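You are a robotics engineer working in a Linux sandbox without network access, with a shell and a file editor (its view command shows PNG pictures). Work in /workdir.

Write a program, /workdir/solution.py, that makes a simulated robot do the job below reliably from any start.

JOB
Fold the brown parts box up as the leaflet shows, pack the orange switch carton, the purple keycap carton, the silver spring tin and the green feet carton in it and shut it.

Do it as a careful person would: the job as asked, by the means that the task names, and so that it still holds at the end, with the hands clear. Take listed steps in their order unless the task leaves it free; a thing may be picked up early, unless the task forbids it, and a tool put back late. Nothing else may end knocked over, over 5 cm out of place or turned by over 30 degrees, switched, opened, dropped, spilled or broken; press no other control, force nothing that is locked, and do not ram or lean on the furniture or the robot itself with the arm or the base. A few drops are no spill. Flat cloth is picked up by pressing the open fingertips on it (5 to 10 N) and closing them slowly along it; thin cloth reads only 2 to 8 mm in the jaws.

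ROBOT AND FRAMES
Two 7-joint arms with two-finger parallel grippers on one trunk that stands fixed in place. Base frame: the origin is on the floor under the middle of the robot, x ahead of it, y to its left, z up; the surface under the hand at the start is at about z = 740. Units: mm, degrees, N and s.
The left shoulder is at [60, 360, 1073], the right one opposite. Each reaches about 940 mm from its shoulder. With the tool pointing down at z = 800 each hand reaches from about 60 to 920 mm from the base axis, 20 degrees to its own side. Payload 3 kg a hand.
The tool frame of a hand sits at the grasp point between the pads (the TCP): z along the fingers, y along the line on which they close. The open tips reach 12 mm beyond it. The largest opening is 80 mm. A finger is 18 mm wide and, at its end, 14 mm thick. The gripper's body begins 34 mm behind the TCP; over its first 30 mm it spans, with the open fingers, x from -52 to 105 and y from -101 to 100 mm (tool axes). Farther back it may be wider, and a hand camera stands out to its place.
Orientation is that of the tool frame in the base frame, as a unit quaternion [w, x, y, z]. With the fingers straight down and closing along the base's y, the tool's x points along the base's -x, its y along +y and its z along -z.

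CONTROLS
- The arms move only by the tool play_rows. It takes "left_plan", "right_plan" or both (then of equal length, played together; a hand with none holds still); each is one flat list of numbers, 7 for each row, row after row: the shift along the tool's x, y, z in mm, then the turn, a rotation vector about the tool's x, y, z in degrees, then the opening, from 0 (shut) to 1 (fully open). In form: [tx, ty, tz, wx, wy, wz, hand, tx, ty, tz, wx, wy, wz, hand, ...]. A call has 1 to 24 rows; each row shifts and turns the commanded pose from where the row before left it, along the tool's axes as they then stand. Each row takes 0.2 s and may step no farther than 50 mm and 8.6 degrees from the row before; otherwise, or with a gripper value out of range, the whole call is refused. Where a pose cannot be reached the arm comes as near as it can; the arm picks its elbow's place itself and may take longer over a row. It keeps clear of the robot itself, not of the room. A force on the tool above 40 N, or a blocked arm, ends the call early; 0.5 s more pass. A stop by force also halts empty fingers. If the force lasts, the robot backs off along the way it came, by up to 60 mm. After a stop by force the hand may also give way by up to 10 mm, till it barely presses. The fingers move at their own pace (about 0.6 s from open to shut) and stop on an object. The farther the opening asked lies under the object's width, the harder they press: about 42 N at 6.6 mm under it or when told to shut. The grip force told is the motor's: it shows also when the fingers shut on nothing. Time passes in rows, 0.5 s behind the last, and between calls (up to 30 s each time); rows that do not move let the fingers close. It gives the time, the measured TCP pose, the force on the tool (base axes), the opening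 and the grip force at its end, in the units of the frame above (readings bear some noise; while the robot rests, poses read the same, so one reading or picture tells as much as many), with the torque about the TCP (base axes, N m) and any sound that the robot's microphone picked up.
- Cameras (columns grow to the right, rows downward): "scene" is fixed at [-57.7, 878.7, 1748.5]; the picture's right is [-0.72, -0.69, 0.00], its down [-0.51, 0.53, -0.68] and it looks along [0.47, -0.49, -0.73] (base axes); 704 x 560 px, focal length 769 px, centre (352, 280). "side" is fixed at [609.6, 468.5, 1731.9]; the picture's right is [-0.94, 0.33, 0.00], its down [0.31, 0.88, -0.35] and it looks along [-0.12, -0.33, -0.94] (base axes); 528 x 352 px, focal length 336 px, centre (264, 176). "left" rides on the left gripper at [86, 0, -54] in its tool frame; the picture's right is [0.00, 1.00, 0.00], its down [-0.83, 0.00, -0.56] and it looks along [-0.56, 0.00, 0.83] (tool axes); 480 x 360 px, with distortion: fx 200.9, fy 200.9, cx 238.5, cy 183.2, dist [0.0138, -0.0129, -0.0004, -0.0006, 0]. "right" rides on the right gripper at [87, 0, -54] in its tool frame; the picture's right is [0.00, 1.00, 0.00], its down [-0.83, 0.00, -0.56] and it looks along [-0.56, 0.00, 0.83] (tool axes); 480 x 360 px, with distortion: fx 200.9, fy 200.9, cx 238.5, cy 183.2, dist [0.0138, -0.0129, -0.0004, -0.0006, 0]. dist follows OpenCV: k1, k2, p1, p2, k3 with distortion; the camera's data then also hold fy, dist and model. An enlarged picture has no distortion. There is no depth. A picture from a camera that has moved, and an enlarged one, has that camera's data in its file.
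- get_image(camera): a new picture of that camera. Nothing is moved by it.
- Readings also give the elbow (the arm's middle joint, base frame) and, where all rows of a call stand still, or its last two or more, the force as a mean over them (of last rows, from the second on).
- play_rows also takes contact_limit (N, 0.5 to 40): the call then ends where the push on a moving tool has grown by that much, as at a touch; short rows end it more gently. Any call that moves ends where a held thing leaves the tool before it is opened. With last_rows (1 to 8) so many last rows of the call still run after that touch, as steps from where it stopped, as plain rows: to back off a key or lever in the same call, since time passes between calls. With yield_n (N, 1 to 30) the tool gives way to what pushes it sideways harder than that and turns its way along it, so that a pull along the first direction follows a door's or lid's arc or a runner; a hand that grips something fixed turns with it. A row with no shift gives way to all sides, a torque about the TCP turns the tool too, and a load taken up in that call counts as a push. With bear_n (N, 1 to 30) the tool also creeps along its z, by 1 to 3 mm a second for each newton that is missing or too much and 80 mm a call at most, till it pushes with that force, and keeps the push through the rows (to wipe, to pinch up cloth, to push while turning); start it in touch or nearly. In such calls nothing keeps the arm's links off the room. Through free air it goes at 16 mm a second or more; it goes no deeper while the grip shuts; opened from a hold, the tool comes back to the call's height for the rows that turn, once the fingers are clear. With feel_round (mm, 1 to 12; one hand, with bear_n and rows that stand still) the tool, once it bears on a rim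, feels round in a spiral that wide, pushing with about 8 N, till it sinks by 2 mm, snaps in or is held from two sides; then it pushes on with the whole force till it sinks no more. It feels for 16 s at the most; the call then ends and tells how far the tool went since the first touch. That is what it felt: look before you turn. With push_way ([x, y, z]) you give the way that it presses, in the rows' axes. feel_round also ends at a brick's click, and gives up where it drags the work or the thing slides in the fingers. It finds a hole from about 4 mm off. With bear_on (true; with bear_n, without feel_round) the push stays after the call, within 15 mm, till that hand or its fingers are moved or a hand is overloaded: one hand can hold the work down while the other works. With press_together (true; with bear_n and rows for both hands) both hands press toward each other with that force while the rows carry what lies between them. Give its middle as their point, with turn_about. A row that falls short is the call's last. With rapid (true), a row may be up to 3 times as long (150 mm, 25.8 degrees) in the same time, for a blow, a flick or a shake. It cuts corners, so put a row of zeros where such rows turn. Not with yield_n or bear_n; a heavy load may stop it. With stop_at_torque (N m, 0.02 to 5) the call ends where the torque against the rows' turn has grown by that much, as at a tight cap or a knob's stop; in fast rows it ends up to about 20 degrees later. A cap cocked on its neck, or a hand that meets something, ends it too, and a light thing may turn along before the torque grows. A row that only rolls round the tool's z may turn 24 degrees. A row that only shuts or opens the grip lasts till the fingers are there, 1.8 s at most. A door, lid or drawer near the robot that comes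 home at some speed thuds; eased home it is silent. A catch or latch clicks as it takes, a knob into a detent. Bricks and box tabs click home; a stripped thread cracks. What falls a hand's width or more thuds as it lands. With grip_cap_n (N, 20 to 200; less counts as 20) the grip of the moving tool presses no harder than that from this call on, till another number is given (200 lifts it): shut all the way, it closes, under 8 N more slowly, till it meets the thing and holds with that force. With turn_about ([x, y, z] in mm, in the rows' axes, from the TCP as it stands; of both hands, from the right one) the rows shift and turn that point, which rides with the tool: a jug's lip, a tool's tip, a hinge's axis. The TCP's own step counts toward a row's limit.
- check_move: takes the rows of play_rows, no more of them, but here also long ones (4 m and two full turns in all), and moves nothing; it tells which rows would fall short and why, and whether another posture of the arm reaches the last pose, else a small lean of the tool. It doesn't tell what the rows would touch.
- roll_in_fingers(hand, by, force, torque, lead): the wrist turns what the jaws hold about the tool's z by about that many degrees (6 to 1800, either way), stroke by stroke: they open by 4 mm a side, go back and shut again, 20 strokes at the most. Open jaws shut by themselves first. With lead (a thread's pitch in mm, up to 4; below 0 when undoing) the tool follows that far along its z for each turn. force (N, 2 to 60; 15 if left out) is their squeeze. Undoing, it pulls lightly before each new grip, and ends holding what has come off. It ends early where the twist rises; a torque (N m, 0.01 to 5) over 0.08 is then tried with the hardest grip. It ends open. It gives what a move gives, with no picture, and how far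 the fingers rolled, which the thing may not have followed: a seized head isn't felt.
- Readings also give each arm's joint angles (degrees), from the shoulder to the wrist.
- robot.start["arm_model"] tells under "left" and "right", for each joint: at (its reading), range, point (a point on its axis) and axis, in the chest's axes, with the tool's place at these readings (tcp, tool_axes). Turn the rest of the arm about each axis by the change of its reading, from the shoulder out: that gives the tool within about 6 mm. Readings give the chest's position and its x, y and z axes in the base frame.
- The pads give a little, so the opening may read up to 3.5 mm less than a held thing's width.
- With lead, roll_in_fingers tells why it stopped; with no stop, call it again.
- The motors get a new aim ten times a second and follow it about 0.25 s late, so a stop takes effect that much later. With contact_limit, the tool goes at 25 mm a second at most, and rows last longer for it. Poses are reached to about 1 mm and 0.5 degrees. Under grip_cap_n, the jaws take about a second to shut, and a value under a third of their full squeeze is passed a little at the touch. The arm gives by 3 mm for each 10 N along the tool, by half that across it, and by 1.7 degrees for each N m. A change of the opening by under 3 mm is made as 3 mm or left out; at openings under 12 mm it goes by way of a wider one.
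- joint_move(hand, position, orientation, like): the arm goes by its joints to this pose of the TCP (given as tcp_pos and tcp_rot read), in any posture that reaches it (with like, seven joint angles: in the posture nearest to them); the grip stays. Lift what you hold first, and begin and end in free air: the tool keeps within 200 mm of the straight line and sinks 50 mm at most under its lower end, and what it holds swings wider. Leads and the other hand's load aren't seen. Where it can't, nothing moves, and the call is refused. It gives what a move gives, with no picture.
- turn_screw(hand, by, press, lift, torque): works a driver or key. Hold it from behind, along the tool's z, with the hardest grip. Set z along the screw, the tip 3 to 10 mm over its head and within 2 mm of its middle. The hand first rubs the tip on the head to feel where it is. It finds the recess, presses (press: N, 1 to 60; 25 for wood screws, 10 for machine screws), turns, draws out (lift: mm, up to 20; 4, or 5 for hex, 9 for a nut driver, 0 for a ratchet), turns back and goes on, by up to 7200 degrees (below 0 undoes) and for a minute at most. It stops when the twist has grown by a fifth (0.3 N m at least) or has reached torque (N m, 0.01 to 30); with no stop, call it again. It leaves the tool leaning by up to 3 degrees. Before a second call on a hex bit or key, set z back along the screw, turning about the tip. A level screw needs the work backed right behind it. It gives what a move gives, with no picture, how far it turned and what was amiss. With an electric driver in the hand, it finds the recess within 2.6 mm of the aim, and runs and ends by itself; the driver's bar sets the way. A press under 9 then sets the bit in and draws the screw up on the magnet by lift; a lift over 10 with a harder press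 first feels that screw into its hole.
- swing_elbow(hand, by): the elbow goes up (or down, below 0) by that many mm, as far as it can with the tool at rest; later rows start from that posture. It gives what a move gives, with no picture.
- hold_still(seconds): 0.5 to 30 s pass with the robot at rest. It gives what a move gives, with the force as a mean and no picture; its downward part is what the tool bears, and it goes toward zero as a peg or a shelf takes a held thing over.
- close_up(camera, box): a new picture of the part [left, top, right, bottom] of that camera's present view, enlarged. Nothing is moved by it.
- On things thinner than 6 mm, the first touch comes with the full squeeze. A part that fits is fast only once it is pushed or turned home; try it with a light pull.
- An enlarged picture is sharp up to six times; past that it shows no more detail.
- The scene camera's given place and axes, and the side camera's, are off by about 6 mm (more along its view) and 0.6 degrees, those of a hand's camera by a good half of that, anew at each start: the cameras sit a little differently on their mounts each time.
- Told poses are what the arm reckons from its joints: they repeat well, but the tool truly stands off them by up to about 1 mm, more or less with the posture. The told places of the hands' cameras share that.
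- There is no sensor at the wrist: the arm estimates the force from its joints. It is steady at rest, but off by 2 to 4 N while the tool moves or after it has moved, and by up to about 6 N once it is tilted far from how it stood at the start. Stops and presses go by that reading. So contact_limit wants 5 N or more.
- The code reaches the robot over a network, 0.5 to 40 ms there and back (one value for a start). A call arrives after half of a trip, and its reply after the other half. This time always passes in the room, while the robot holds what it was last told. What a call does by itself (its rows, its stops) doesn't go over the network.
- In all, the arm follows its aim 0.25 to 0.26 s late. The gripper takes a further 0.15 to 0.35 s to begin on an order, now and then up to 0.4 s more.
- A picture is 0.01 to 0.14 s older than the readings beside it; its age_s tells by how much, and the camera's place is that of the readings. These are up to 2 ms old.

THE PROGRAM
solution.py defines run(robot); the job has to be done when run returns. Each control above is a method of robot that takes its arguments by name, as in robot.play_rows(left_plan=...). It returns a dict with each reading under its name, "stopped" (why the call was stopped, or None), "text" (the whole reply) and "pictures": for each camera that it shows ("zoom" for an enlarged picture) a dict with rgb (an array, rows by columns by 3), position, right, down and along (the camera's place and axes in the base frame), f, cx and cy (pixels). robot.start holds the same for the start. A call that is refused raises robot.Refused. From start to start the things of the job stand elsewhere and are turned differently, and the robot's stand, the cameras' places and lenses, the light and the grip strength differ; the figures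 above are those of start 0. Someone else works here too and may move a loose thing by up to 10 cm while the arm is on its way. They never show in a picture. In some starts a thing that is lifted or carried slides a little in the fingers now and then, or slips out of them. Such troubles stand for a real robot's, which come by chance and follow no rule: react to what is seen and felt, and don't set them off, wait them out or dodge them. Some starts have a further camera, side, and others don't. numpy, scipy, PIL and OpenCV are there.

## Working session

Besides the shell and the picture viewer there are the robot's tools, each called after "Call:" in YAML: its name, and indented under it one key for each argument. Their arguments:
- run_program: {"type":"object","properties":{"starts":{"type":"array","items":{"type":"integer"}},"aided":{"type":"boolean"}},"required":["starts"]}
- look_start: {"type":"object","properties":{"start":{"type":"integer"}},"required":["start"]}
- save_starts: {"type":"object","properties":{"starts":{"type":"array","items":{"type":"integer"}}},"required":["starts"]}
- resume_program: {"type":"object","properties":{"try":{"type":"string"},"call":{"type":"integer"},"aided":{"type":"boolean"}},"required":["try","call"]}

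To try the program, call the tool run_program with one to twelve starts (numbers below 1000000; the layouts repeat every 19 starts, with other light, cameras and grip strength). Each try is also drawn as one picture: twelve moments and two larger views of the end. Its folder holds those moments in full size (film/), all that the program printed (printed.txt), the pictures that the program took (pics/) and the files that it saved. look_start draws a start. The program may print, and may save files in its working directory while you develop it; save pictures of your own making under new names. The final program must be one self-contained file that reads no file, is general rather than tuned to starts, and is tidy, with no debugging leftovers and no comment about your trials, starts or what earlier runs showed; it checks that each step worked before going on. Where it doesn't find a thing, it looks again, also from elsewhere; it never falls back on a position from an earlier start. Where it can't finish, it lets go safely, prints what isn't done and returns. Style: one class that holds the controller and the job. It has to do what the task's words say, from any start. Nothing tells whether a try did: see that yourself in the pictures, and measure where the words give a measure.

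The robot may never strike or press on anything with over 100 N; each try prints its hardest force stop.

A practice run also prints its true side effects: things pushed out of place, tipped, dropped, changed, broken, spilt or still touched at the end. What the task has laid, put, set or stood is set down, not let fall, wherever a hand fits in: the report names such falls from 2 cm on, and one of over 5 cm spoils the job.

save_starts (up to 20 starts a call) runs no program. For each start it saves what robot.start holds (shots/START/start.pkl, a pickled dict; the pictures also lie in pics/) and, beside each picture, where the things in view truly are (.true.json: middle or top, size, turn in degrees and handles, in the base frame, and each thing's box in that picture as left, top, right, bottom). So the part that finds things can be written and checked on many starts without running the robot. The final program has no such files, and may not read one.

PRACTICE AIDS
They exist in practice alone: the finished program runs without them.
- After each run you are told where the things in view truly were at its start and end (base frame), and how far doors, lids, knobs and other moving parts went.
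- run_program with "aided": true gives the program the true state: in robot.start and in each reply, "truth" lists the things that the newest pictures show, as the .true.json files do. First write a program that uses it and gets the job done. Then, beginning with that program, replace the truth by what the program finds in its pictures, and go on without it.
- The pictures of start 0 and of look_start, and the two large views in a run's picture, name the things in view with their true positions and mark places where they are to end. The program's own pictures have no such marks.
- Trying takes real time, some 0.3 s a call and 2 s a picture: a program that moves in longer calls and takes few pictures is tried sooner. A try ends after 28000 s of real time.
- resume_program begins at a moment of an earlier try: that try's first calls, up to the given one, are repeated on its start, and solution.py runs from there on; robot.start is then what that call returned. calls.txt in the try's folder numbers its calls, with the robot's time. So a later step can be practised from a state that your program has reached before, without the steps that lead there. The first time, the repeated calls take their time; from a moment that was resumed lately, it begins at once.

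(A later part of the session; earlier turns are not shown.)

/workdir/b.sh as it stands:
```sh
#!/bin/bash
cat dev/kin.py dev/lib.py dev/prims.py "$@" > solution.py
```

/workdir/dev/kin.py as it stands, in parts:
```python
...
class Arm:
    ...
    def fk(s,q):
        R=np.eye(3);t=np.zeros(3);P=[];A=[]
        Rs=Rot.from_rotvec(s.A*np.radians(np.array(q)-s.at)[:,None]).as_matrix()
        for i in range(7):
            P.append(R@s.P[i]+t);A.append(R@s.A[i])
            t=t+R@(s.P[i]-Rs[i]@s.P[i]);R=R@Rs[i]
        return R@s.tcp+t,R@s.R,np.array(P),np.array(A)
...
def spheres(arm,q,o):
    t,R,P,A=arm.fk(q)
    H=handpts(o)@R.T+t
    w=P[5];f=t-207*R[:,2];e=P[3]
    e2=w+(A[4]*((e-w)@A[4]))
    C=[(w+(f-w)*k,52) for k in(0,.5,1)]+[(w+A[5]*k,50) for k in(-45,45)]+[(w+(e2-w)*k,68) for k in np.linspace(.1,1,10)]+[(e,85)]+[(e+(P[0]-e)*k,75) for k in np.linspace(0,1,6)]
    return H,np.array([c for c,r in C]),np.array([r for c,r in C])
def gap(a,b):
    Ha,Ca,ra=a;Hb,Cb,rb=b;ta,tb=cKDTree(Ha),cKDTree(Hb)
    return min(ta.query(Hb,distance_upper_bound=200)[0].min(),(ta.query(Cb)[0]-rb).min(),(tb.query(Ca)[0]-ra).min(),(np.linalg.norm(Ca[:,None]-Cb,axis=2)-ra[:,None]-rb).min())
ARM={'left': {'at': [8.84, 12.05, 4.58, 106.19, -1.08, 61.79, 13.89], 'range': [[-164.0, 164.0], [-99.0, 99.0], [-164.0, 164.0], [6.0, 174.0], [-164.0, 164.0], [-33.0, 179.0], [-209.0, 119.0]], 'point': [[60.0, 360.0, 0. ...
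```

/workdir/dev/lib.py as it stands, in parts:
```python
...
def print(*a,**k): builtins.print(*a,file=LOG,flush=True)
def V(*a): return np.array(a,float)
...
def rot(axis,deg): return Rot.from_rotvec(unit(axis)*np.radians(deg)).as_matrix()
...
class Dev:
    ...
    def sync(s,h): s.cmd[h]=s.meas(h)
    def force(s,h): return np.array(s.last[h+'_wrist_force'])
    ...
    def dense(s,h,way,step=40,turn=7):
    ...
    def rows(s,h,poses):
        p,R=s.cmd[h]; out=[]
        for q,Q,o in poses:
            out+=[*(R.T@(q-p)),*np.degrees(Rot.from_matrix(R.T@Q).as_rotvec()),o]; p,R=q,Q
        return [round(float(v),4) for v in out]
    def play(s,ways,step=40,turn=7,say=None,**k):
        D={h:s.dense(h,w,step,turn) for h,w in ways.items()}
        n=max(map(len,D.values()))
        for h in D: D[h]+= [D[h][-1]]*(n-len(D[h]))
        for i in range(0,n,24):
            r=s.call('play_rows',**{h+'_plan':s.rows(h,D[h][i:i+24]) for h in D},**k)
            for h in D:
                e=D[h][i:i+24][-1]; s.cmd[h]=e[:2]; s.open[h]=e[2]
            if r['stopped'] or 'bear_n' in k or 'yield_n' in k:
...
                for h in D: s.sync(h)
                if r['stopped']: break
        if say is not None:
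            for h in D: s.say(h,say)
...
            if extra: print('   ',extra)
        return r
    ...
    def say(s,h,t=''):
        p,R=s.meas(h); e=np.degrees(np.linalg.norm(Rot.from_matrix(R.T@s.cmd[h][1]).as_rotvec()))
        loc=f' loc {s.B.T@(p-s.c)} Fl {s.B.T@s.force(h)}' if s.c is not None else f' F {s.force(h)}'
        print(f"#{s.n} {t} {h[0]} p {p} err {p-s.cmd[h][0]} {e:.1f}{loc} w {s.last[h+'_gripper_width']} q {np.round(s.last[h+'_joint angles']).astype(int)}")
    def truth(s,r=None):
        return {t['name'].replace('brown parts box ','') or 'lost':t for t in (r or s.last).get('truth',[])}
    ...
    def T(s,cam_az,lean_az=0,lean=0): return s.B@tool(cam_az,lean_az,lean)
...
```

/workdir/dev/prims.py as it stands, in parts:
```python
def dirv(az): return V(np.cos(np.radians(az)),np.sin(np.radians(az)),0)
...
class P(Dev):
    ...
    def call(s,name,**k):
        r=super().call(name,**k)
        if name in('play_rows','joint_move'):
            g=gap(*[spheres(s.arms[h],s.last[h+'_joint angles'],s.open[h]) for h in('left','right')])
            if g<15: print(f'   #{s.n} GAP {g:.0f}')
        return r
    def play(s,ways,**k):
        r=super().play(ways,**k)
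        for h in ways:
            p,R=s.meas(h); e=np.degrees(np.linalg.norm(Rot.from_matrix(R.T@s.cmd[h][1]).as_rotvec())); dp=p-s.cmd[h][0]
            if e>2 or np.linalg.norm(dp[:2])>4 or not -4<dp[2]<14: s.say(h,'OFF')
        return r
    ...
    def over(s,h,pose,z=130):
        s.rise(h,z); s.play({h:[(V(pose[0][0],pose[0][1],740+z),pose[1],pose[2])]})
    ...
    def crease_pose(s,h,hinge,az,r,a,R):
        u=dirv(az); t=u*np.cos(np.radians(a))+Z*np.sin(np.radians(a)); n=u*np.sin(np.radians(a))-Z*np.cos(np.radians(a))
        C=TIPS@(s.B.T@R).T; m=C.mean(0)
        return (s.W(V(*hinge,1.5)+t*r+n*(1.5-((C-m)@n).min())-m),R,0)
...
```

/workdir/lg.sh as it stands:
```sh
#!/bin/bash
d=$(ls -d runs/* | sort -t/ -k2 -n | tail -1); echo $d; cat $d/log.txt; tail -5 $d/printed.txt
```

```bash
cd /workdir; cat > dev/e7.py <<'E'
def run(robot):
    d=P(robot); d.c=V(500,163,740); d.yaw=-80; d.B=rot(Z,-80)
    d.say('right')
    R=d.T(270,0,3)
    D=d.dense('right',[(V(518,51,870),R,1)])
    print(d.call('check_move',right_plan=d.rows('right',D))['text'])
    r=d.play({'right':[(V(518,51,870),R,1)]})
    print(r['text']); print({k:v for k,v in r.items() if not k.startswith(('left_','right_','text'))})
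E
./b.sh dev/e7.py
```

```text
(no output)
```

Call:
resume_program:
  try: "008_start4"
  call: 56

```text
start 4: the program ran to its end; ended at 94 s after 2 calls; force stops 0; side effects: parts box is still touched; picture: runs/009_start4/film.png
truly, at the start (base frame, mm): brown parts box middle [554.0, 134.0, 741.0], turned -78.0 degrees; orange switch carton middle [437.0, -211.0, 754.0], turned 50.0 degrees; brown parts box inside top [556.0, 134.0, 743.0], turned -78.0 degrees; purple keycap carton middle [558.0, -193.0, 753.0], turned 43.0 degrees; silver spring tin middle [490.0, -266.0, 753.0], turned 47.0 degrees; green feet carton middle [505.0, -137.0, 753.0], turned 53.0 degrees; teal t-shirt middle [529.0, -536.0, 786.0], its own corners (two of the hem, then the upper outer ends) [[627.0, -579.0, 742.0], [595.0, -560.0, 741.0], [626.0, -496.0, 770.0], [625.0, -510.0, 744.0]], the middle of its top edge [470.0, -515.0, 819.0], 12% lying open; brown parts box left back ear middle [614.0, 270.0, 741.0], turned to 0.0 degrees (shut 90.0, open 0.0); brown parts box left lid wing middle [699.0, 276.0, 741.0], turned to 0.0 degrees (shut 90.0, open 0.0); brown parts box back wall middle [639.0, 151.0, 741.0], turned to -0.0 degrees (shut 90.0, open 0.0); brown parts box lid middle [718.0, 167.0, 741.0], turned to -0.0 degrees (shut 90.0, open 0.0); blue order tray middle [496.0, -204.0, 746.0], turned 47.0 degrees; brown parts box left side middle [530.0, 253.0, 741.0], turned to 0.0 degrees (shut 90.0, open 0.0); brown parts box lid flap middle [793.0, 183.0, 741.0], turned to 0.0 degrees (shut 90.0, open 0.0); brown parts box right lid wing middle [743.0, 60.0, 741.0], turned to 0.0 degrees (shut 90.0, open 0.0); brown parts box right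 back ear middle [663.0, 33.0, 741.0], turned to 0.0 degrees (shut 90.0, open 0.0)
truly, at the end (base frame, mm): brown parts box middle [500.0, 162.0, 741.0], turned -80.0 degrees; orange switch carton middle [437.0, -211.0, 754.0], turned 50.0 degrees; brown parts box inside top [502.0, 163.0, 743.0], turned -80.0 degrees; purple keycap carton middle [558.0, -193.0, 753.0], turned 43.0 degrees; silver spring tin middle [490.0, -266.0, 753.0], turned 47.0 degrees; green feet carton middle [505.0, -137.0, 753.0], turned 53.0 degrees; brown parts box left side middle [483.0, 259.0, 766.0], turned to 85.9 degrees (shut 90.0, open 0.0); brown parts box left back ear middle [563.0, 285.0, 765.0], turned to -25.8 degrees (shut 90.0, open 0.0); brown parts box left front ear middle [397.0, 256.0, 765.0], turned to -23.6 degrees (shut 90.0, open 0.0); brown parts box front wall middle [415.0, 147.0, 742.0], turned to 0.0 degrees (shut 90.0, open 0.0); brown parts box back wall middle [585.0, 177.0, 741.0], turned to 0.1 degrees (shut 90.0, open 0.0); brown parts box wall top middle [388.0, 143.0, 742.0], turned to 0.0 degrees (shut 90.0, open 0.0); brown parts box right side middle [521.0, 43.0, 742.0], turned to 0.4 degrees (shut 90.0, open 0.0); brown parts box inner wall middle [361.0, 138.0, 742.0], turned to 0.0 degrees (shut 90.0, open 0.0); brown parts box right front ear middle [435.0, 28.0, 742.0], turned to 0.0 degrees (shut 90.0, open 0.0); brown parts box right back ear middle [605.0, 58.0, 742.0], turned to 0.2 degrees (shut 90.0, open 0.0)
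truly, parts that move: brown parts box left back ear turns from 90 (shut) to 0 (open) degrees: 0 at the start, -56.2 to 0.2 on the way, -25.8 at the end; brown parts box left lid wing turns from 90 (shut) to 0 (open) degrees: 0 at the start, 0 to 0 on the way, 0 at the end; brown parts box back wall turns from 90 (shut) to 0 (open) degrees: -0 at the start, -0 to 0.1 on the way, 0.1 at the end; brown parts box lid turns from 90 (shut) to 0 (open) degrees: -0 at the start, -0 to -0 on the way, -0 at the end; brown parts box left side turns from 90 (shut) to 0 (open) degrees: 0 at the start, 0 to 154.6 on the way, 85.9 at the end; brown parts box lid flap turns from 90 (shut) to 0 (open) degrees: 0 at the start, 0 to 0 on the way, 0 at the end; brown parts box right lid wing turns from 90 (shut) to 0 (open) degrees: 0 at the start, 0 to 0.1 on the way, 0.1 at the end; brown parts box right back ear turns from 90 (shut) to 0 (open) degrees: 0 at the start, 0 to 0.2 on the way, 0.2 at the end
```

```bash
cd /workdir; ./lg.sh | grep -v '^left_' | cut -c1-700
```

```text
runs/009_start4
#0  r p [ 499.2 -137.2  930.4] err [0. 0. 0.] 0.0 loc [295.5 -52.9 190.4] Fl [-2.6 -1.9  0.6] w 0.0 q [ -13    3   36  140   31   37 -102]
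right hand would fall short: row 12, 13, 14 (row 12: the arm would meet the other arm; short by 6.0 mm and 3.0 degrees; no clear posture reaches the last pose from here; it does with the tool turned by [-3.0, 15.0, 1.0] degrees about the base axes)
#2 OFF r p [514.   18.4 880.3] err [ -4.  -32.6  10.3] 15.8 loc [144.8 -11.3 140.3] Fl [-1.5  0.1 -0.3] w 80.0 q [ 23  22  17 122  -4  33  16]
time: 94.1
right_tcp_pos: [514.0, 18.4, 880.3]
right_tcp_rot: [0.019, -0.22, 0.974, 0.046]
right_wrist_force: [-0.2, 1.5, -0.3]
right_ft_torque: [-0.21, -0.03, 0.16]
right_gripper_width: 80.0
right_grip_force: 0.1
right_joint angles: [22.6, 22.3, 16.6, 121.7, -4.3, 32.8, 15.9]
right_elbow: [229.1, -264.0, 1334.9]
right hand out of reach, approached as far as the arm can: row 12 (row 12: the arm would meet the other arm; short by 6.0 mm and 3.0 degrees)
right joints allow a turn about the tool's z of: [70.0, -250.0]
chest position: [-0.5, -0.1, 1073.1]
chest axes: [[1.0, 0.0001, 0.0005], [-0.0001, 1.0, 0.0001], [-0.0005, -0.0001, 1.0]]
{'stopped': None, 'time': 94.1, 'right hand out of reach, approached as far as the arm can': 'row 12 (row 12: the arm would meet the other arm; short by 6.0 mm and 3.0 degrees)', "right joints allow a turn about the tool's z of": [70.0, -250.0], 'chest position': [-0.5, -0.1, 1073.1], 'chest axes': [[1.0, 0.0001, 0.0005], [-0.0001, 1.0, 0.0001], [-0.0005, -0.0001, 1.0]], 'pictures': {}}
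```

```bash
cd /workdir
python3 - <<'E'
import sys;sys.path.append('dev')
from kin import *
np.set_printoptions(precision=0,suppress=True)
L,R=Arm(ARM['left']),Arm(ARM['right'])
for ql,qr,o in [([5,26,16,142,52,7,-113],[22.6,22.3,16.6,121.7,-4.3,32.8,15.9],1),([5,26,16,142,52,7,-113],[28,34,13,118,-8,25,21],1),([5,23,11,142,76,19,-139],[20,46,24,111,4,16,-68],0)]:
    a=spheres(L,ql,0);b=spheres(R,qr,o);print(gap(a,b))
    d,i=cKDTree(a[0]).query(b[0]);k=d.argmin();print(d[k],a[0][i[k]],b[0][k])
    print((np.linalg.norm(a[1][:,None]-b[1],axis=2)-a[2][:,None]-b[2]).min())
    print(L.fk(ql)[2][[3,5,6]],R.fk(qr)[2][[3,5,6]])
E
```

```text
43.612621443814334
97.55686514091651 [485. 208. 906.] [489. 114. 931.]
127.7389400757803
[[ 267.  319. 1322.]
 [ 409.  223.  969.]
 [ 491.  243.  859.]] [[ 229. -264. 1335.]
 [ 445.  -60. 1079.]
 [ 513.    9.  979.]]
40.55611215787059
43.311615026050696 [486. 182. 839.] [483. 139. 847.]
77.31520566905724
[[ 267.  319. 1322.]
 [ 409.  223.  969.]
 [ 491.  243.  859.]] [[ 266. -229. 1290.]
 [ 443.  -39.  995.]
 [ 505.   34.  895.]]
77.96691587453381
77.96691587453381 [506. 212. 831.] [521. 136. 819.]
115.86574371326418
[[ 256.  327. 1332.]
 [ 424.  255.  985.]
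 [ 478.  279.  860.]] [[ 311. -233. 1238.]
 [ 448.  -15.  941.]
 [ 517.   66.  853.]]
```

```bash
cd /workdir; python3 - <<'E'
s=open('dev/lib.py').read()
s=s.replace("""            if r['stopped'] or 'bear_n' in k""","""            for key in r:
                if 'out of reach' in key: print('   SHORT',key[:5],r[key]); s.sync(key.split()[0]); return r
            if r['stopped'] or 'bear_n' in k""")
open('dev/lib.py','w').write(s)
E
cat > dev/e8.py <<'E'
def run(robot):
    d=P(robot); d.c=V(500,163,740); d.yaw=-80; d.B=rot(Z,-80)
    d.cmd['right']=(d.cmd['right'][0]-9*Z,d.cmd['right'][1])
    h='left'; R=d.T(180,180,25); f=lambda a,r=36: d.crease_pose(h,(-96.5,0),180,r,a,R)
    e=f(35); e0=(e[0]+d.B@dirv(180)*25,R,0)
    d.over(h,e0); d.play({h:[e0]})
    def ang():
        d.call('get_image',camera='side'); return d.truth()['left side']['now']
    for peak,dwell in ((100,0),(100,0),(100,0),(100,5),(100,30),(135,0),(135,0),(135,5),(135,30),(135,30)):
        d.play({h:[f(a) for a in np.linspace(35,peak,12)]},step=12)
        if dwell: d.call('hold_still',seconds=dwell)
        a=ang(); F=d.B.T@d.force(h)
        d.play({h:[f(a) for a in np.linspace(peak,25,12)]},step=12)
        print(peak,dwell,'peak',a,'rest',ang(),F)
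    d.call('hold_still',seconds=30); print(ang())
E
./b.sh dev/e8.py
```

```text
(no output)
```

Call:
resume_program:
  try: "008_start4"
  call: 23
  aided: true

```text
start 4: the program ran to its end; ended at 236 s after 50 calls; force stops 0; side effects: parts box is still touched; picture: runs/010_start4/film.png
truly, at the start (base frame, mm): brown parts box middle [554.0, 134.0, 741.0], turned -78.0 degrees; orange switch carton middle [437.0, -211.0, 754.0], turned 50.0 degrees; brown parts box inside top [556.0, 134.0, 743.0], turned -78.0 degrees; purple keycap carton middle [558.0, -193.0, 753.0], turned 43.0 degrees; silver spring tin middle [490.0, -266.0, 753.0], turned 47.0 degrees; green feet carton middle [505.0, -137.0, 753.0], turned 53.0 degrees; teal t-shirt middle [529.0, -536.0, 786.0], its own corners (two of the hem, then the upper outer ends) [[627.0, -579.0, 742.0], [595.0, -560.0, 741.0], [626.0, -496.0, 770.0], [625.0, -510.0, 744.0]], the middle of its top edge [470.0, -515.0, 819.0], 12% lying open; brown parts box left back ear middle [614.0, 270.0, 741.0], turned to 0.0 degrees (shut 90.0, open 0.0); brown parts box left lid wing middle [699.0, 276.0, 741.0], turned to 0.0 degrees (shut 90.0, open 0.0); brown parts box back wall middle [639.0, 151.0, 741.0], turned to -0.0 degrees (shut 90.0, open 0.0); brown parts box lid middle [718.0, 167.0, 741.0], turned to -0.0 degrees (shut 90.0, open 0.0); blue order tray middle [496.0, -204.0, 746.0], turned 47.0 degrees; brown parts box left side middle [530.0, 253.0, 741.0], turned to 0.0 degrees (shut 90.0, open 0.0); brown parts box lid flap middle [793.0, 183.0, 741.0], turned to 0.0 degrees (shut 90.0, open 0.0); brown parts box right lid wing middle [743.0, 60.0, 741.0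], turned to 0.0 degrees (shut 90.0, open 0.0); brown parts box right back ear middle [663.0, 33.0, 741.0], turned to 0.0 degrees (shut 90.0, open 0.0)
truly, at the end (base frame, mm): brown parts box middle [501.0, 163.0, 741.0], turned -80.0 degrees; orange switch carton middle [437.0, -211.0, 754.0], turned 50.0 degrees; brown parts box inside top [503.0, 164.0, 743.0], turned -80.0 degrees; purple keycap carton middle [558.0, -193.0, 753.0], turned 43.0 degrees; silver spring tin middle [490.0, -266.0, 753.0], turned 47.0 degrees; green feet carton middle [505.0, -137.0, 753.0], turned 53.0 degrees; brown parts box left side middle [484.0, 262.0, 766.0], turned to 80.7 degrees (shut 90.0, open 0.0); brown parts box right side middle [522.0, 44.0, 742.0], turned to 0.3 degrees (shut 90.0, open 0.0); brown parts box left front ear middle [398.0, 248.0, 766.0], turned to -1.1 degrees (shut 90.0, open 0.0); brown parts box left back ear middle [568.0, 278.0, 766.0], turned to -1.2 degrees (shut 90.0, open 0.0); brown parts box right back ear middle [607.0, 59.0, 742.0], turned to 0.2 degrees (shut 90.0, open 0.0); brown parts box right front ear middle [436.0, 29.0, 742.0], turned to -0.0 degrees (shut 90.0, open 0.0); brown parts box back wall middle [586.0, 178.0, 741.0], turned to 0.1 degrees (shut 90.0, open 0.0); brown parts box front wall middle [416.0, 148.0, 742.0], turned to 0.0 degrees (shut 90.0, open 0.0); brown parts box wall top middle [389.0, 143.0, 742.0], turned to -0.0 degrees (shut 90.0, open 0.0); brown parts box inner wall middle [362.0, 139.0, 742.0], turned to -0.0 degrees (shut 90.0, open 0.0)
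truly, parts that move: brown parts box left back ear turns from 90 (shut) to 0 (open) degrees: 0 at the start, -3 to 0.2 on the way, -1.2 at the end; brown parts box left lid wing turns from 90 (shut) to 0 (open) degrees: 0 at the start, 0 to 0 on the way, 0 at the end; brown parts box back wall turns from 90 (shut) to 0 (open) degrees: -0 at the start, -0 to 0.1 on the way, 0.1 at the end; brown parts box lid turns from 90 (shut) to 0 (open) degrees: -0 at the start, -0 to -0 on the way, -0 at the end; brown parts box left side turns from 90 (shut) to 0 (open) degrees: 0 at the start, 0 to 136 on the way, 80.7 at the end; brown parts box lid flap turns from 90 (shut) to 0 (open) degrees: 0 at the start, 0 to 0 on the way, 0 at the end; brown parts box right lid wing turns from 90 (shut) to 0 (open) degrees: 0 at the start, 0 to 0.1 on the way, 0.1 at the end; brown parts box right back ear turns from 90 (shut) to 0 (open) degrees: 0 at the start, 0 to 0.2 on the way, 0.2 at the end
```

```bash
cd /workdir; ./lg.sh | cut -c1-200
```

```text
runs/010_start4
100 0 peak 100.0 rest 44.9 [-2.7 -2.4 -2.5]
100 0 peak 100.3 rest 45.9 [-1.2 -1.7 -1.7]
100 0 peak 101.3 rest 53.8 [-3.5 -3.  -1.1]
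100 5 peak 101.6 rest 58.7 [-1.9 -1.4 -0.9]
100 30 peak 102.1 rest 59.6 [-1.8 -0.8 -1.1]
135 0 peak 135.6 rest 68.8 [-4.7 -3.2  0.1]
135 0 peak 135.7 rest 72.2 [-4.2 -4.1  1.4]
135 5 peak 136.0 rest 79.7 [-3.8 -3.5  1.6]
135 30 peak 135.8 rest 80.7 [-5.3 -2.8  0.4]
135 30 peak 135.7 rest 80.7 [-4.9 -2.3  1. ]
80.7
```

```bash
cd /workdir; ls; ls dev runs; cat dev/lib.py; cat dev/prims.py
```

```text
b.sh
dev
geo.py
lg.sh
pics
runs
shots
solution.py
start0
tmp
tools_montage.py
topview.py
v_tmp.py
dev:
e1.py
e2.py
e3.py
e4.py
e5.py
e6.py
e7.py
e8.py
kin.py
lib.py
prims.py

runs:
002_start0
003_start4
004_start4
005_start4
006_start4
007_start4
008_start4
009_start4
010_start4
import numpy as np, cv2, json
from scipy.spatial.transform import Rotation as Rot, Slerp
np.set_printoptions(precision=1,suppress=True,linewidth=200)
import builtins
LOG=open('log.txt','w')
def print(*a,**k): builtins.print(*a,file=LOG,flush=True)
def V(*a): return np.array(a,float)
def unit(v): v=np.asarray(v,float); return v/np.linalg.norm(v)
def rot(axis,deg): return Rot.from_rotvec(unit(axis)*np.radians(deg)).as_matrix()
X,Y,Z=np.eye(3)
DOWN=np.diag([-1.,1,-1])
def q2m(q): return Rot.from_quat([q[1],q[2],q[3],q[0]]).as_matrix()
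def m2q(R): x,y,z,w=Rot.from_matrix(R).as_quat(); return [float(w),float(x),float(y),float(z)]
def tool(cam_az,lean_az=0,lean=0):
    """camera side (tool x) towards azimuth cam_az; the body leans by `lean` towards azimuth lean_az"""
    R=rot(Z,cam_az-180)@DOWN
    return rot(rot(Z,lean_az)@Y,lean)@R
class Dev:
    def __init__(s,robot):
        s.r=robot; s.last=robot.start; s.cmd={}; s.open={}
        for h in('left','right'): s.sync(h); s.open[h]=min(1,max(0,s.last[h+'_gripper_width']/80))
        s.c=None; s.n=0
    def meas(s,h): return np.array(s.last[h+'_tcp_pos'],float),q2m(s.last[h+'_tcp_rot'])
    def sync(s,h): s.cmd[h]=s.meas(h)
    def force(s,h): return np.array(s.last[h+'_wrist_force'])
    def call(s,name,**k):
        r=getattr(s.r,name)(**k); s.n+=1
        s.last={**s.last,**r}; return r
    def dense(s,h,way,step=40,turn=7):
        p,R=s.cmd[h]; o=s.open[h]; out=[]
        for w in way:
            q,Q=np.array(w[0],float),w[1]; o=w[2] if len(w)>2 and w[2] is not None else o
            rv=Rot.from_matrix(R.T@Q).as_rotvec()
            n=max(1,int(np.ceil(max(np.linalg.norm(q-p)/step,np.degrees(np.linalg.norm(rv))/turn)-1e-6)))
            for i in range(1,n+1): out.append((p+(q-p)*i/n,R@Rot.from_rotvec(rv*i/n).as_matrix(),o))
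            p,R=q,Q
        return out
    def rows(s,h,poses):
        p,R=s.cmd[h]; out=[]
        for q,Q,o in poses:
            out+=[*(R.T@(q-p)),*np.degrees(Rot.from_matrix(R.T@Q).as_rotvec()),o]; p,R=q,Q
        return [round(float(v),4) for v in out]
    def play(s,ways,step=40,turn=7,say=None,**k):
        D={h:s.dense(h,w,step,turn) for h,w in ways.items()}
        n=max(map(len,D.values()))
        for h in D: D[h]+= [D[h][-1]]*(n-len(D[h]))
        for i in range(0,n,24):
            r=s.call('play_rows',**{h+'_plan':s.rows(h,D[h][i:i+24]) for h in D},**k)
            for h in D:
                e=D[h][i:i+24][-1]; s.cmd[h]=e[:2]; s.open[h]=e[2]
            for key in r:
                if 'out of reach' in key: print('   SHORT',key[:5],r[key]); s.sync(key.split()[0]); return r
            if r['stopped'] or 'bear_n' in k or 'yield_n' in k:
                if r['stopped']: print('   STOP',r['stopped'][:110])
                for h in D: s.sync(h)
                if r['stopped']: break
        if say is not None:
            for h in D: s.say(h,say)
            extra=[l for l in r['text'].split('\n') if not l.startswith(('time','left_','right_','chest','left joints','right joints','stop'))]
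            if extra: print('   ',extra)
        return r
    def go(s,h,p=None,R=None,o=None,**k):
        return s.play({h:[(s.cmd[h][0] if p is None else p,s.cmd[h][1] if R is None else R,o)]},**k)
    def jm(s,h,p,R,like=None):
        k={} if like is None else {'like':[float(v) for v in like]}
        r=s.call('joint_move',hand=h,position=[float(v) for v in p],orientation=m2q(R),**k); s.sync(h); return r
    def say(s,h,t=''):
        p,R=s.meas(h); e=np.degrees(np.linalg.norm(Rot.from_matrix(R.T@s.cmd[h][1]).as_rotvec()))
        loc=f' loc {s.B.T@(p-s.c)} Fl {s.B.T@s.force(h)}' if s.c is not None else f' F {s.force(h)}'
        print(f"#{s.n} {t} {h[0]} p {p} err {p-s.cmd[h][0]} {e:.1f}{loc} w {s.last[h+'_gripper_width']} q {np.round(s.last[h+'_joint angles']).astype(int)}")
    def truth(s,r=None):
        return {t['name'].replace('brown parts box ','') or 'lost':t for t in (r or s.last).get('truth',[])}
    def box_from_truth(s):
        b=s.truth()['brown parts box']; s.c=V(*b['centre'][:2],740); s.yaw=b['yaw']; s.B=rot(Z,b['yaw'])
    def W(s,*p): return s.c+s.B@np.array(p,float).ravel()
    def angles(s,t=''):
        T=s.truth(); b=T.get('brown parts box',{})
        print(f'#{s.n} {t} ANG',b.get('centre'),b.get('yaw'),b.get('tilt'),' '.join(f"{''.join(w[0] for w in k.split()) if ' ' in k else k}={v['now']:.0f}" for k,v in sorted(T.items()) if 'now' in v))
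    def snap(s,t='',cam='scene',at=None,size=200):
        if at is None: at=s.W(0,0,30)
        c=s.r.start['pictures'].get(cam) if s.r.start.get('pictures') else None
        if c is None or cam in('left','right'):
            if not hasattr(s,'cams'): s.cams={}
            if cam not in s.cams or cam in('left','right'): s.cams[cam]=s.call('get_image',camera=cam)['pictures'][cam]
            c=s.cams[cam]
        d=at-c['position']; z=d@c['along']; u=d@c['right']/z*c['f']+c['cx']; v=d@c['down']/z*c['f']+c['cy']; w=size/z*c['f']
        H,Wd=c['rgb'].shape[:2]
        r=s.call('close_up',camera=cam,box=[int(max(0,u-w)),int(max(0,v-w*H/Wd)),int(min(Wd,u+w)),int(min(H,v+w*H/Wd))])
        s.angles(t); return r
    def T(s,cam_az,lean_az=0,lean=0): return s.B@tool(cam_az,lean_az,lean)
    def tip(s,h,p,R,off=(0,0,12),o=None): return (s.W(p)-R@np.array(off,float),R,o)
    def still(s,h,n=2,say=None): return s.play({h:[s.cmd[h]]*n},say=say)
    def press(s,h,p,R,o=0,depth=6,z=3):
        """put the lowest fingertip corner on the card at p and press"""
        low=max(-(R@V(x,y,12))[2] for x in(-8.5,8.5) for y in(-13.5-40*o,13.5+40*o))
        q=s.W(p[0],p[1],0)-R@V(0,0,12); q[2]=740+z+low
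        s.play({h:[(q+70*Z,R,o),(q+4*Z,R,o)]})
        s.go(h,q-0.5*Z,step=1); s.go(h,q-depth*Z,step=2,say='pressed')
def dirv(az): return V(np.cos(np.radians(az)),np.sin(np.radians(az)),0)
TIPS=np.array([(x,y,11.6) for x in(-8.5,8.5) for y in(-13,13)])
class P(Dev):
    def __init__(s,robot):
        super().__init__(robot); s.arms={h:Arm(ARM[h]) for h in ARM}; s.mingap=999
    def call(s,name,**k):
        r=super().call(name,**k)
        if name in('play_rows','joint_move'):
            g=gap(*[spheres(s.arms[h],s.last[h+'_joint angles'],s.open[h]) for h in('left','right')])
            if g<15: print(f'   #{s.n} GAP {g:.0f}')
        return r
    def play(s,ways,**k):
        r=super().play(ways,**k)
        for h in ways:
            p,R=s.meas(h); e=np.degrees(np.linalg.norm(Rot.from_matrix(R.T@s.cmd[h][1]).as_rotvec())); dp=p-s.cmd[h][0]
            if e>2 or np.linalg.norm(dp[:2])>4 or not -4<dp[2]<14: s.say(h,'OFF')
        return r
    def see(s,t='',cam='scene',size=170,at=(0,0,20),update=True):
        s.snap(t,cam,s.W(at),size)
        if update and 'brown parts box' in s.truth():
            b=s.truth()['brown parts box']
            if np.hypot(*(V(*b['centre'][:2])-s.c[:2]))>2.5 or abs(b['yaw']-s.yaw)>1: s.box_from_truth(); print('    box updated')
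    def rise(s,h,z=130):
        p,R=s.cmd[h]; s.play({h:[(V(p[0],p[1],max(p[2],740+z)),R)]})
    def park(s,h):
        s.rise(h); sg=1 if h=='left' else -1
        s.play({h:[(V(500,s.c[1]+sg*300,930),s.cmd[h][1])]})
    def over(s,h,pose,z=130):
        s.rise(h,z); s.play({h:[(V(pose[0][0],pose[0][1],740+z),pose[1],pose[2])]})
    def hold(s,h,p,R,o=0,depth=9):
        low=max(-(R@V(x,y,12))[2] for x in(-8.5,8.5) for y in(-13.5-40*o,13.5+40*o))
        q=s.W(p[0],p[1],0)-R@V(0,0,12); q[2]=743+low
        s.over(h,(q,R,o)); s.go(h,q+4*Z); s.go(h,q-0.5*Z,step=1); s.go(h,q-depth*Z,step=2,say='hold')
    def drag(s,h,c,yaw,at=(0,30),cam=270):
        s.hold(h,at,s.T(cam),1,depth=7); p,R=s.cmd[h]; l=s.B.T@(p-s.c); Rl=s.B.T@R
        s.c=V(*c,740); s.yaw=yaw; s.B=rot(Z,yaw)
        s.go(h,s.W(l),s.B@Rl,step=10,turn=3); s.go(h,s.cmd[h][0]+12*Z,step=3); s.rise(h)
    def lift(s,h,hinge,az,L,cam,top=70,pre=3.5,o=1):
        R=s.T(cam,az,3); u=dirv(az); sg=np.sign((s.B.T@R)[:,1]@u); c=(0,40*o*sg,11.4); H=V(*hinge,1.5)
        def at(x,z): return s.tip(h,H+u*x+(z-1.5)*Z,R,c,o)
        def arc(r,a): return at(r*np.cos(np.radians(a)),1.5+r*np.sin(np.radians(a)))
        s.over(h,at(L+7,0)); s.play({h:[at(L+7,4)]}); s.play({h:[at(L+7,-.3),at(L-pre,.3)]},step=1)
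        s.play({h:[arc(L-pre,b) for b in range(2,41,3)]+[arc(L-pre-(b-40)/6,b) for b in range(43,top+1,3)]},step=3)
        s.play({h:[at(L+10,L)]},step=8)
    def crease_pose(s,h,hinge,az,r,a,R):
        u=dirv(az); t=u*np.cos(np.radians(a))+Z*np.sin(np.radians(a)); n=u*np.sin(np.radians(a))-Z*np.cos(np.radians(a))
        C=TIPS@(s.B.T@R).T; m=C.mean(0)
        return (s.W(V(*hinge,1.5)+t*r+n*(1.5-((C-m)@n).min())-m),R,0)
    def crease(s,h,hinge,az,r,peak,cam,lean=25,start=35):
        R=s.T(cam,az,lean); f=lambda a,r=r: s.crease_pose(h,hinge,az,r,a,R)
        e=f(start); e0=(e[0]+s.B@dirv(az)*25,R,0)
        s.over(h,e0); s.play({h:[e0]})
        s.play({h:[e]+[f(a) for a in np.linspace(start,peak,int((peak-start)/6))]},step=5)
        s.snap(f'peak {peak}',at=s.W(*hinge,20),size=150)
        s.play({h:[f(a) for a in np.linspace(peak,70,12)]},step=6); s.rise(h)
    def ear_pose(s,h,sx,sy,a,R,r=42,z=22):
        t=V(-sx*np.sin(np.radians(a)),sy*np.cos(np.radians(a)),0); n=V(sx*np.cos(np.radians(a)),sy*np.sin(np.radians(a)),0)
        C=TIPS@(s.B.T@R).T; m=C.mean(0)
        return (s.W(V(sx*96.5,sy*58,z)+t*r+n*(1.5-((C-m)@n).min())-m),R,0)
    def ear(s,h,sx,sy,peak,R,**k):
        f=lambda a: s.ear_pose(h,sx,sy,a,R,**k)
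        s.over(h,f(-20)); s.play({h:[f(-20)]})
        s.play({h:[f(a) for a in np.linspace(-20,peak,30)]},step=6)
        s.snap(f'peak {peak}',at=s.W(sx*80,sy*50,20),size=150)
        s.play({h:[f(a) for a in np.linspace(peak,70,12)]},step=8); s.rise(h)
```

```bash
cd /workdir; cat dev/kin.py; cat b.sh lg.sh tools_montage.py; nproc; free -g
```

```text
import numpy as np
from scipy.spatial.transform import Rotation as Rot
from scipy.spatial import cKDTree
class Arm:
    def __init__(s,m,chest=(0,0,1073)):
        s.at=np.array(m['at']);s.rng=np.array(m['range']);s.P=np.array(m['point'])+chest;s.A=np.array(m['axis']);s.A/=np.linalg.norm(s.A,axis=1)[:,None]
        s.tcp=np.array(m['tcp'])+chest;u,_,v=np.linalg.svd(np.array(m['tool_axes']).T);s.R=u@v
    def fk(s,q):
        R=np.eye(3);t=np.zeros(3);P=[];A=[]
        Rs=Rot.from_rotvec(s.A*np.radians(np.array(q)-s.at)[:,None]).as_matrix()
        for i in range(7):
            P.append(R@s.P[i]+t);A.append(R@s.A[i])
            t=t+R@(s.P[i]-Rs[i]@s.P[i]);R=R@Rs[i]
        return R@s.tcp+t,R@s.R,np.array(P),np.array(A)
    def ik(s,p,R,q,n=60):
        q=np.array(q,float)
        for k in range(n):
            t,Q,P,A=s.fk(q);e=np.r_[(p-t)/300,Rot.from_matrix(R@Q.T).as_rotvec()]
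            if np.abs(e).max()<2e-4: break
            J=np.c_[np.cross(A,t-P)/300,A].T
            m=np.minimum(q-s.rng[:,0],s.rng[:,1]-q);W=np.clip(m/15,.02,1)
            dq=W*(J.T@np.linalg.solve((J*W)@J.T+1e-4*np.eye(6),e))
            dq*=min(1,.2/np.abs(dq).max());q=np.clip(q+np.degrees(dq),s.rng[:,0],s.rng[:,1])
        return q,np.abs(e).max()*300
def boxpts(lo,hi,d=8):
    g=[np.linspace(a,b,max(2,int((b-a)/d)+2)) for a,b in zip(lo,hi)]
    G=np.stack(np.meshgrid(*g,indexing='ij'),-1).reshape(-1,3)
    return G[((G==lo)|(G==hi)).any(1)]
def cyl(r,z0,z1,d=10):
    a=np.linspace(0,2*np.pi,int(6.3*r/d),endpoint=False)
    return np.array([(r*np.cos(t),r*np.sin(t),z) for t in a for z in np.linspace(z0,z1,int((z1-z0)/d)+2)])
BODY=np.vstack([boxpts((-18,-94,-44),(18,94,-34)),boxpts((-21,-101,-112),(21,101,-42)),boxpts((-52,-16,-80),(-21,16,-44)),
  boxpts((-12,-12,-12),(12,12,12))@Rot.from_euler('y',-34,degrees=True).as_matrix().T+(89,0,-61),boxpts((21,-5,-88),(80,5,-68)),
  cyl(32,-110,-85),cyl(45,-265,-108),boxpts((-28,30,-148),(28,88,-108))])
def handpts(o):
    f=np.vstack([boxpts((-8.7,0,-5.5),(8.7,13.5,12),5),boxpts((-10.5,0,-34),(10.5,25,-22),6),boxpts((-9.5,0,-22),(9.5,19,-5.5),6)])+(0,40*o,0)
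    return np.vstack([f,f*(1,-1,1),BODY])
def spheres(arm,q,o):
    t,R,P,A=arm.fk(q)
    H=handpts(o)@R.T+t
    w=P[5];f=t-207*R[:,2];e=P[3]
    e2=w+(A[4]*((e-w)@A[4]))
    C=[(w+(f-w)*k,52) for k in(0,.5,1)]+[(w+A[5]*k,50) for k in(-45,45)]+[(w+(e2-w)*k,68) for k in np.linspace(.1,1,10)]+[(e,85)]+[(e+(P[0]-e)*k,75) for k in np.linspace(0,1,6)]
    return H,np.array([c for c,r in C]),np.array([r for c,r in C])
def gap(a,b):
    Ha,Ca,ra=a;Hb,Cb,rb=b;ta,tb=cKDTree(Ha),cKDTree(Hb)
    return min(ta.query(Hb,distance_upper_bound=200)[0].min(),(ta.query(Cb)[0]-rb).min(),(tb.query(Ca)[0]-ra).min(),(np.linalg.norm(Ca[:,None]-Cb,axis=2)-ra[:,None]-rb).min())
ARM={'left': {'at': [8.84, 12.05, 4.58, 106.19, -1.08, 61.79, 13.89], 'range': [[-164.0, 164.0], [-99.0, 99.0], [-164.0, 164.0], [6.0, 174.0], [-164.0, 164.0], [-33.0, 179.0], [-209.0, 119.0]], 'point': [[60.0, 360.0, 0.0], [60.0, 360.0, 0.0], [125.2, 349.9, 309.0], [203.6, 331.0, 291.9], [570.5, 242.3, 183.1], [570.5, 242.3, 183.1], [655.9, 221.2, 76.1]], 'axis': [[0.0, 0.0, -1.0], [0.1538, 0.9881, 0.0], [-0.2063, 0.0321, -0.978], [0.2304, 0.973, -0.0167], [-0.8558, 0.2107, 0.4725], [0.239, 0.971, -0.0001], [-0.0002, 0.0001, 1.0]], 'slides': [False, False, False, False, False, False, False], 'tcp': [656.0, 221.2, -23.9], 'tool_axes': [[-1.0, -0.001, -0.0002], [-0.001, 1.0, -0.0001], [0.0002, -0.0001, -1.0]]}, 'right': {'at': [-1.28, 2.49, 0.05, 126.99, -0.03, 50.49, -1.23], 'range': [[-164.0, 164.0], [-99.0, 99.0], [-164.0, 164.0], [6.0, 174.0], [-164.0, 164.0], [-33.0, 179.0], [-209.0, 119.0]], 'point': [[60.0, -360.0, 0.0], [60.0, -360.0, 0.0], [73.8, -360.3, 315.7], [156.2, -362.1, 312.1], [504.9, -369.5, 131.6], [504.9, -369.5, 131.6], [592.9, -371.4, 24.6]], 'axis': [[0.0, 0.0, 1.0], [0.0223, 0.9998, 0.0], [0.0435,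 -0.001, 0.9991], [0.0214, 0.9998, 0.0], [0.7716, -0.0165, -0.6359], [0.0211, 0.9998, -0.0003], [0.0005, -0.0003, -1.0]], 'slides': [False, False, False, False, False, False, False], 'tcp': [593.0, -371.4, -75.4], 'tool_axes': [[-1.0, -0.0005, -0.0005], [-0.0005, 1.0, -0.0003], [0.0005, -0.0003, -1.0]]}}
#!/bin/bash
cat dev/kin.py dev/lib.py dev/prims.py "$@" > solution.py
#!/bin/bash
d=$(ls -d runs/* | sort -t/ -k2 -n | tail -1); echo $d; cat $d/log.txt; tail -5 $d/printed.txt
import sys,cv2,numpy as np
def montage(files,out,cols=3,scale=1.0,labels=None):
    ims=[cv2.imread(f) if isinstance(f,str) else f for f in files]
    h=max(i.shape[0] for i in ims);w=max(i.shape[1] for i in ims)
    rows=(len(ims)+cols-1)//cols
    M=np.zeros((rows*h,cols*w,3),np.uint8)
    for k,i in enumerate(ims):
        i=i.copy()
        if labels: cv2.putText(i,str(labels[k]),(5,25),0,0.8,(0,0,255),2)
        M[k//cols*h:k//cols*h+i.shape[0],k%cols*w:k%cols*w+i.shape[1]]=i
    if scale!=1: M=cv2.resize(M,None,fx=scale,fy=scale,interpolation=cv2.INTER_AREA if scale<1 else cv2.INTER_CUBIC)
    cv2.imwrite(out,M)
if __name__=='__main__':
    montage(sys.argv[4:],sys.argv[1],int(sys.argv[2]),float(sys.argv[3]),labels=[f.split('/')[-1][:-4] for f in sys.argv[4:]])
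2
               total        used        free      shared  buff/cache   available
Mem:               3           0           3           0           0           3
Swap:              0           0           0
```

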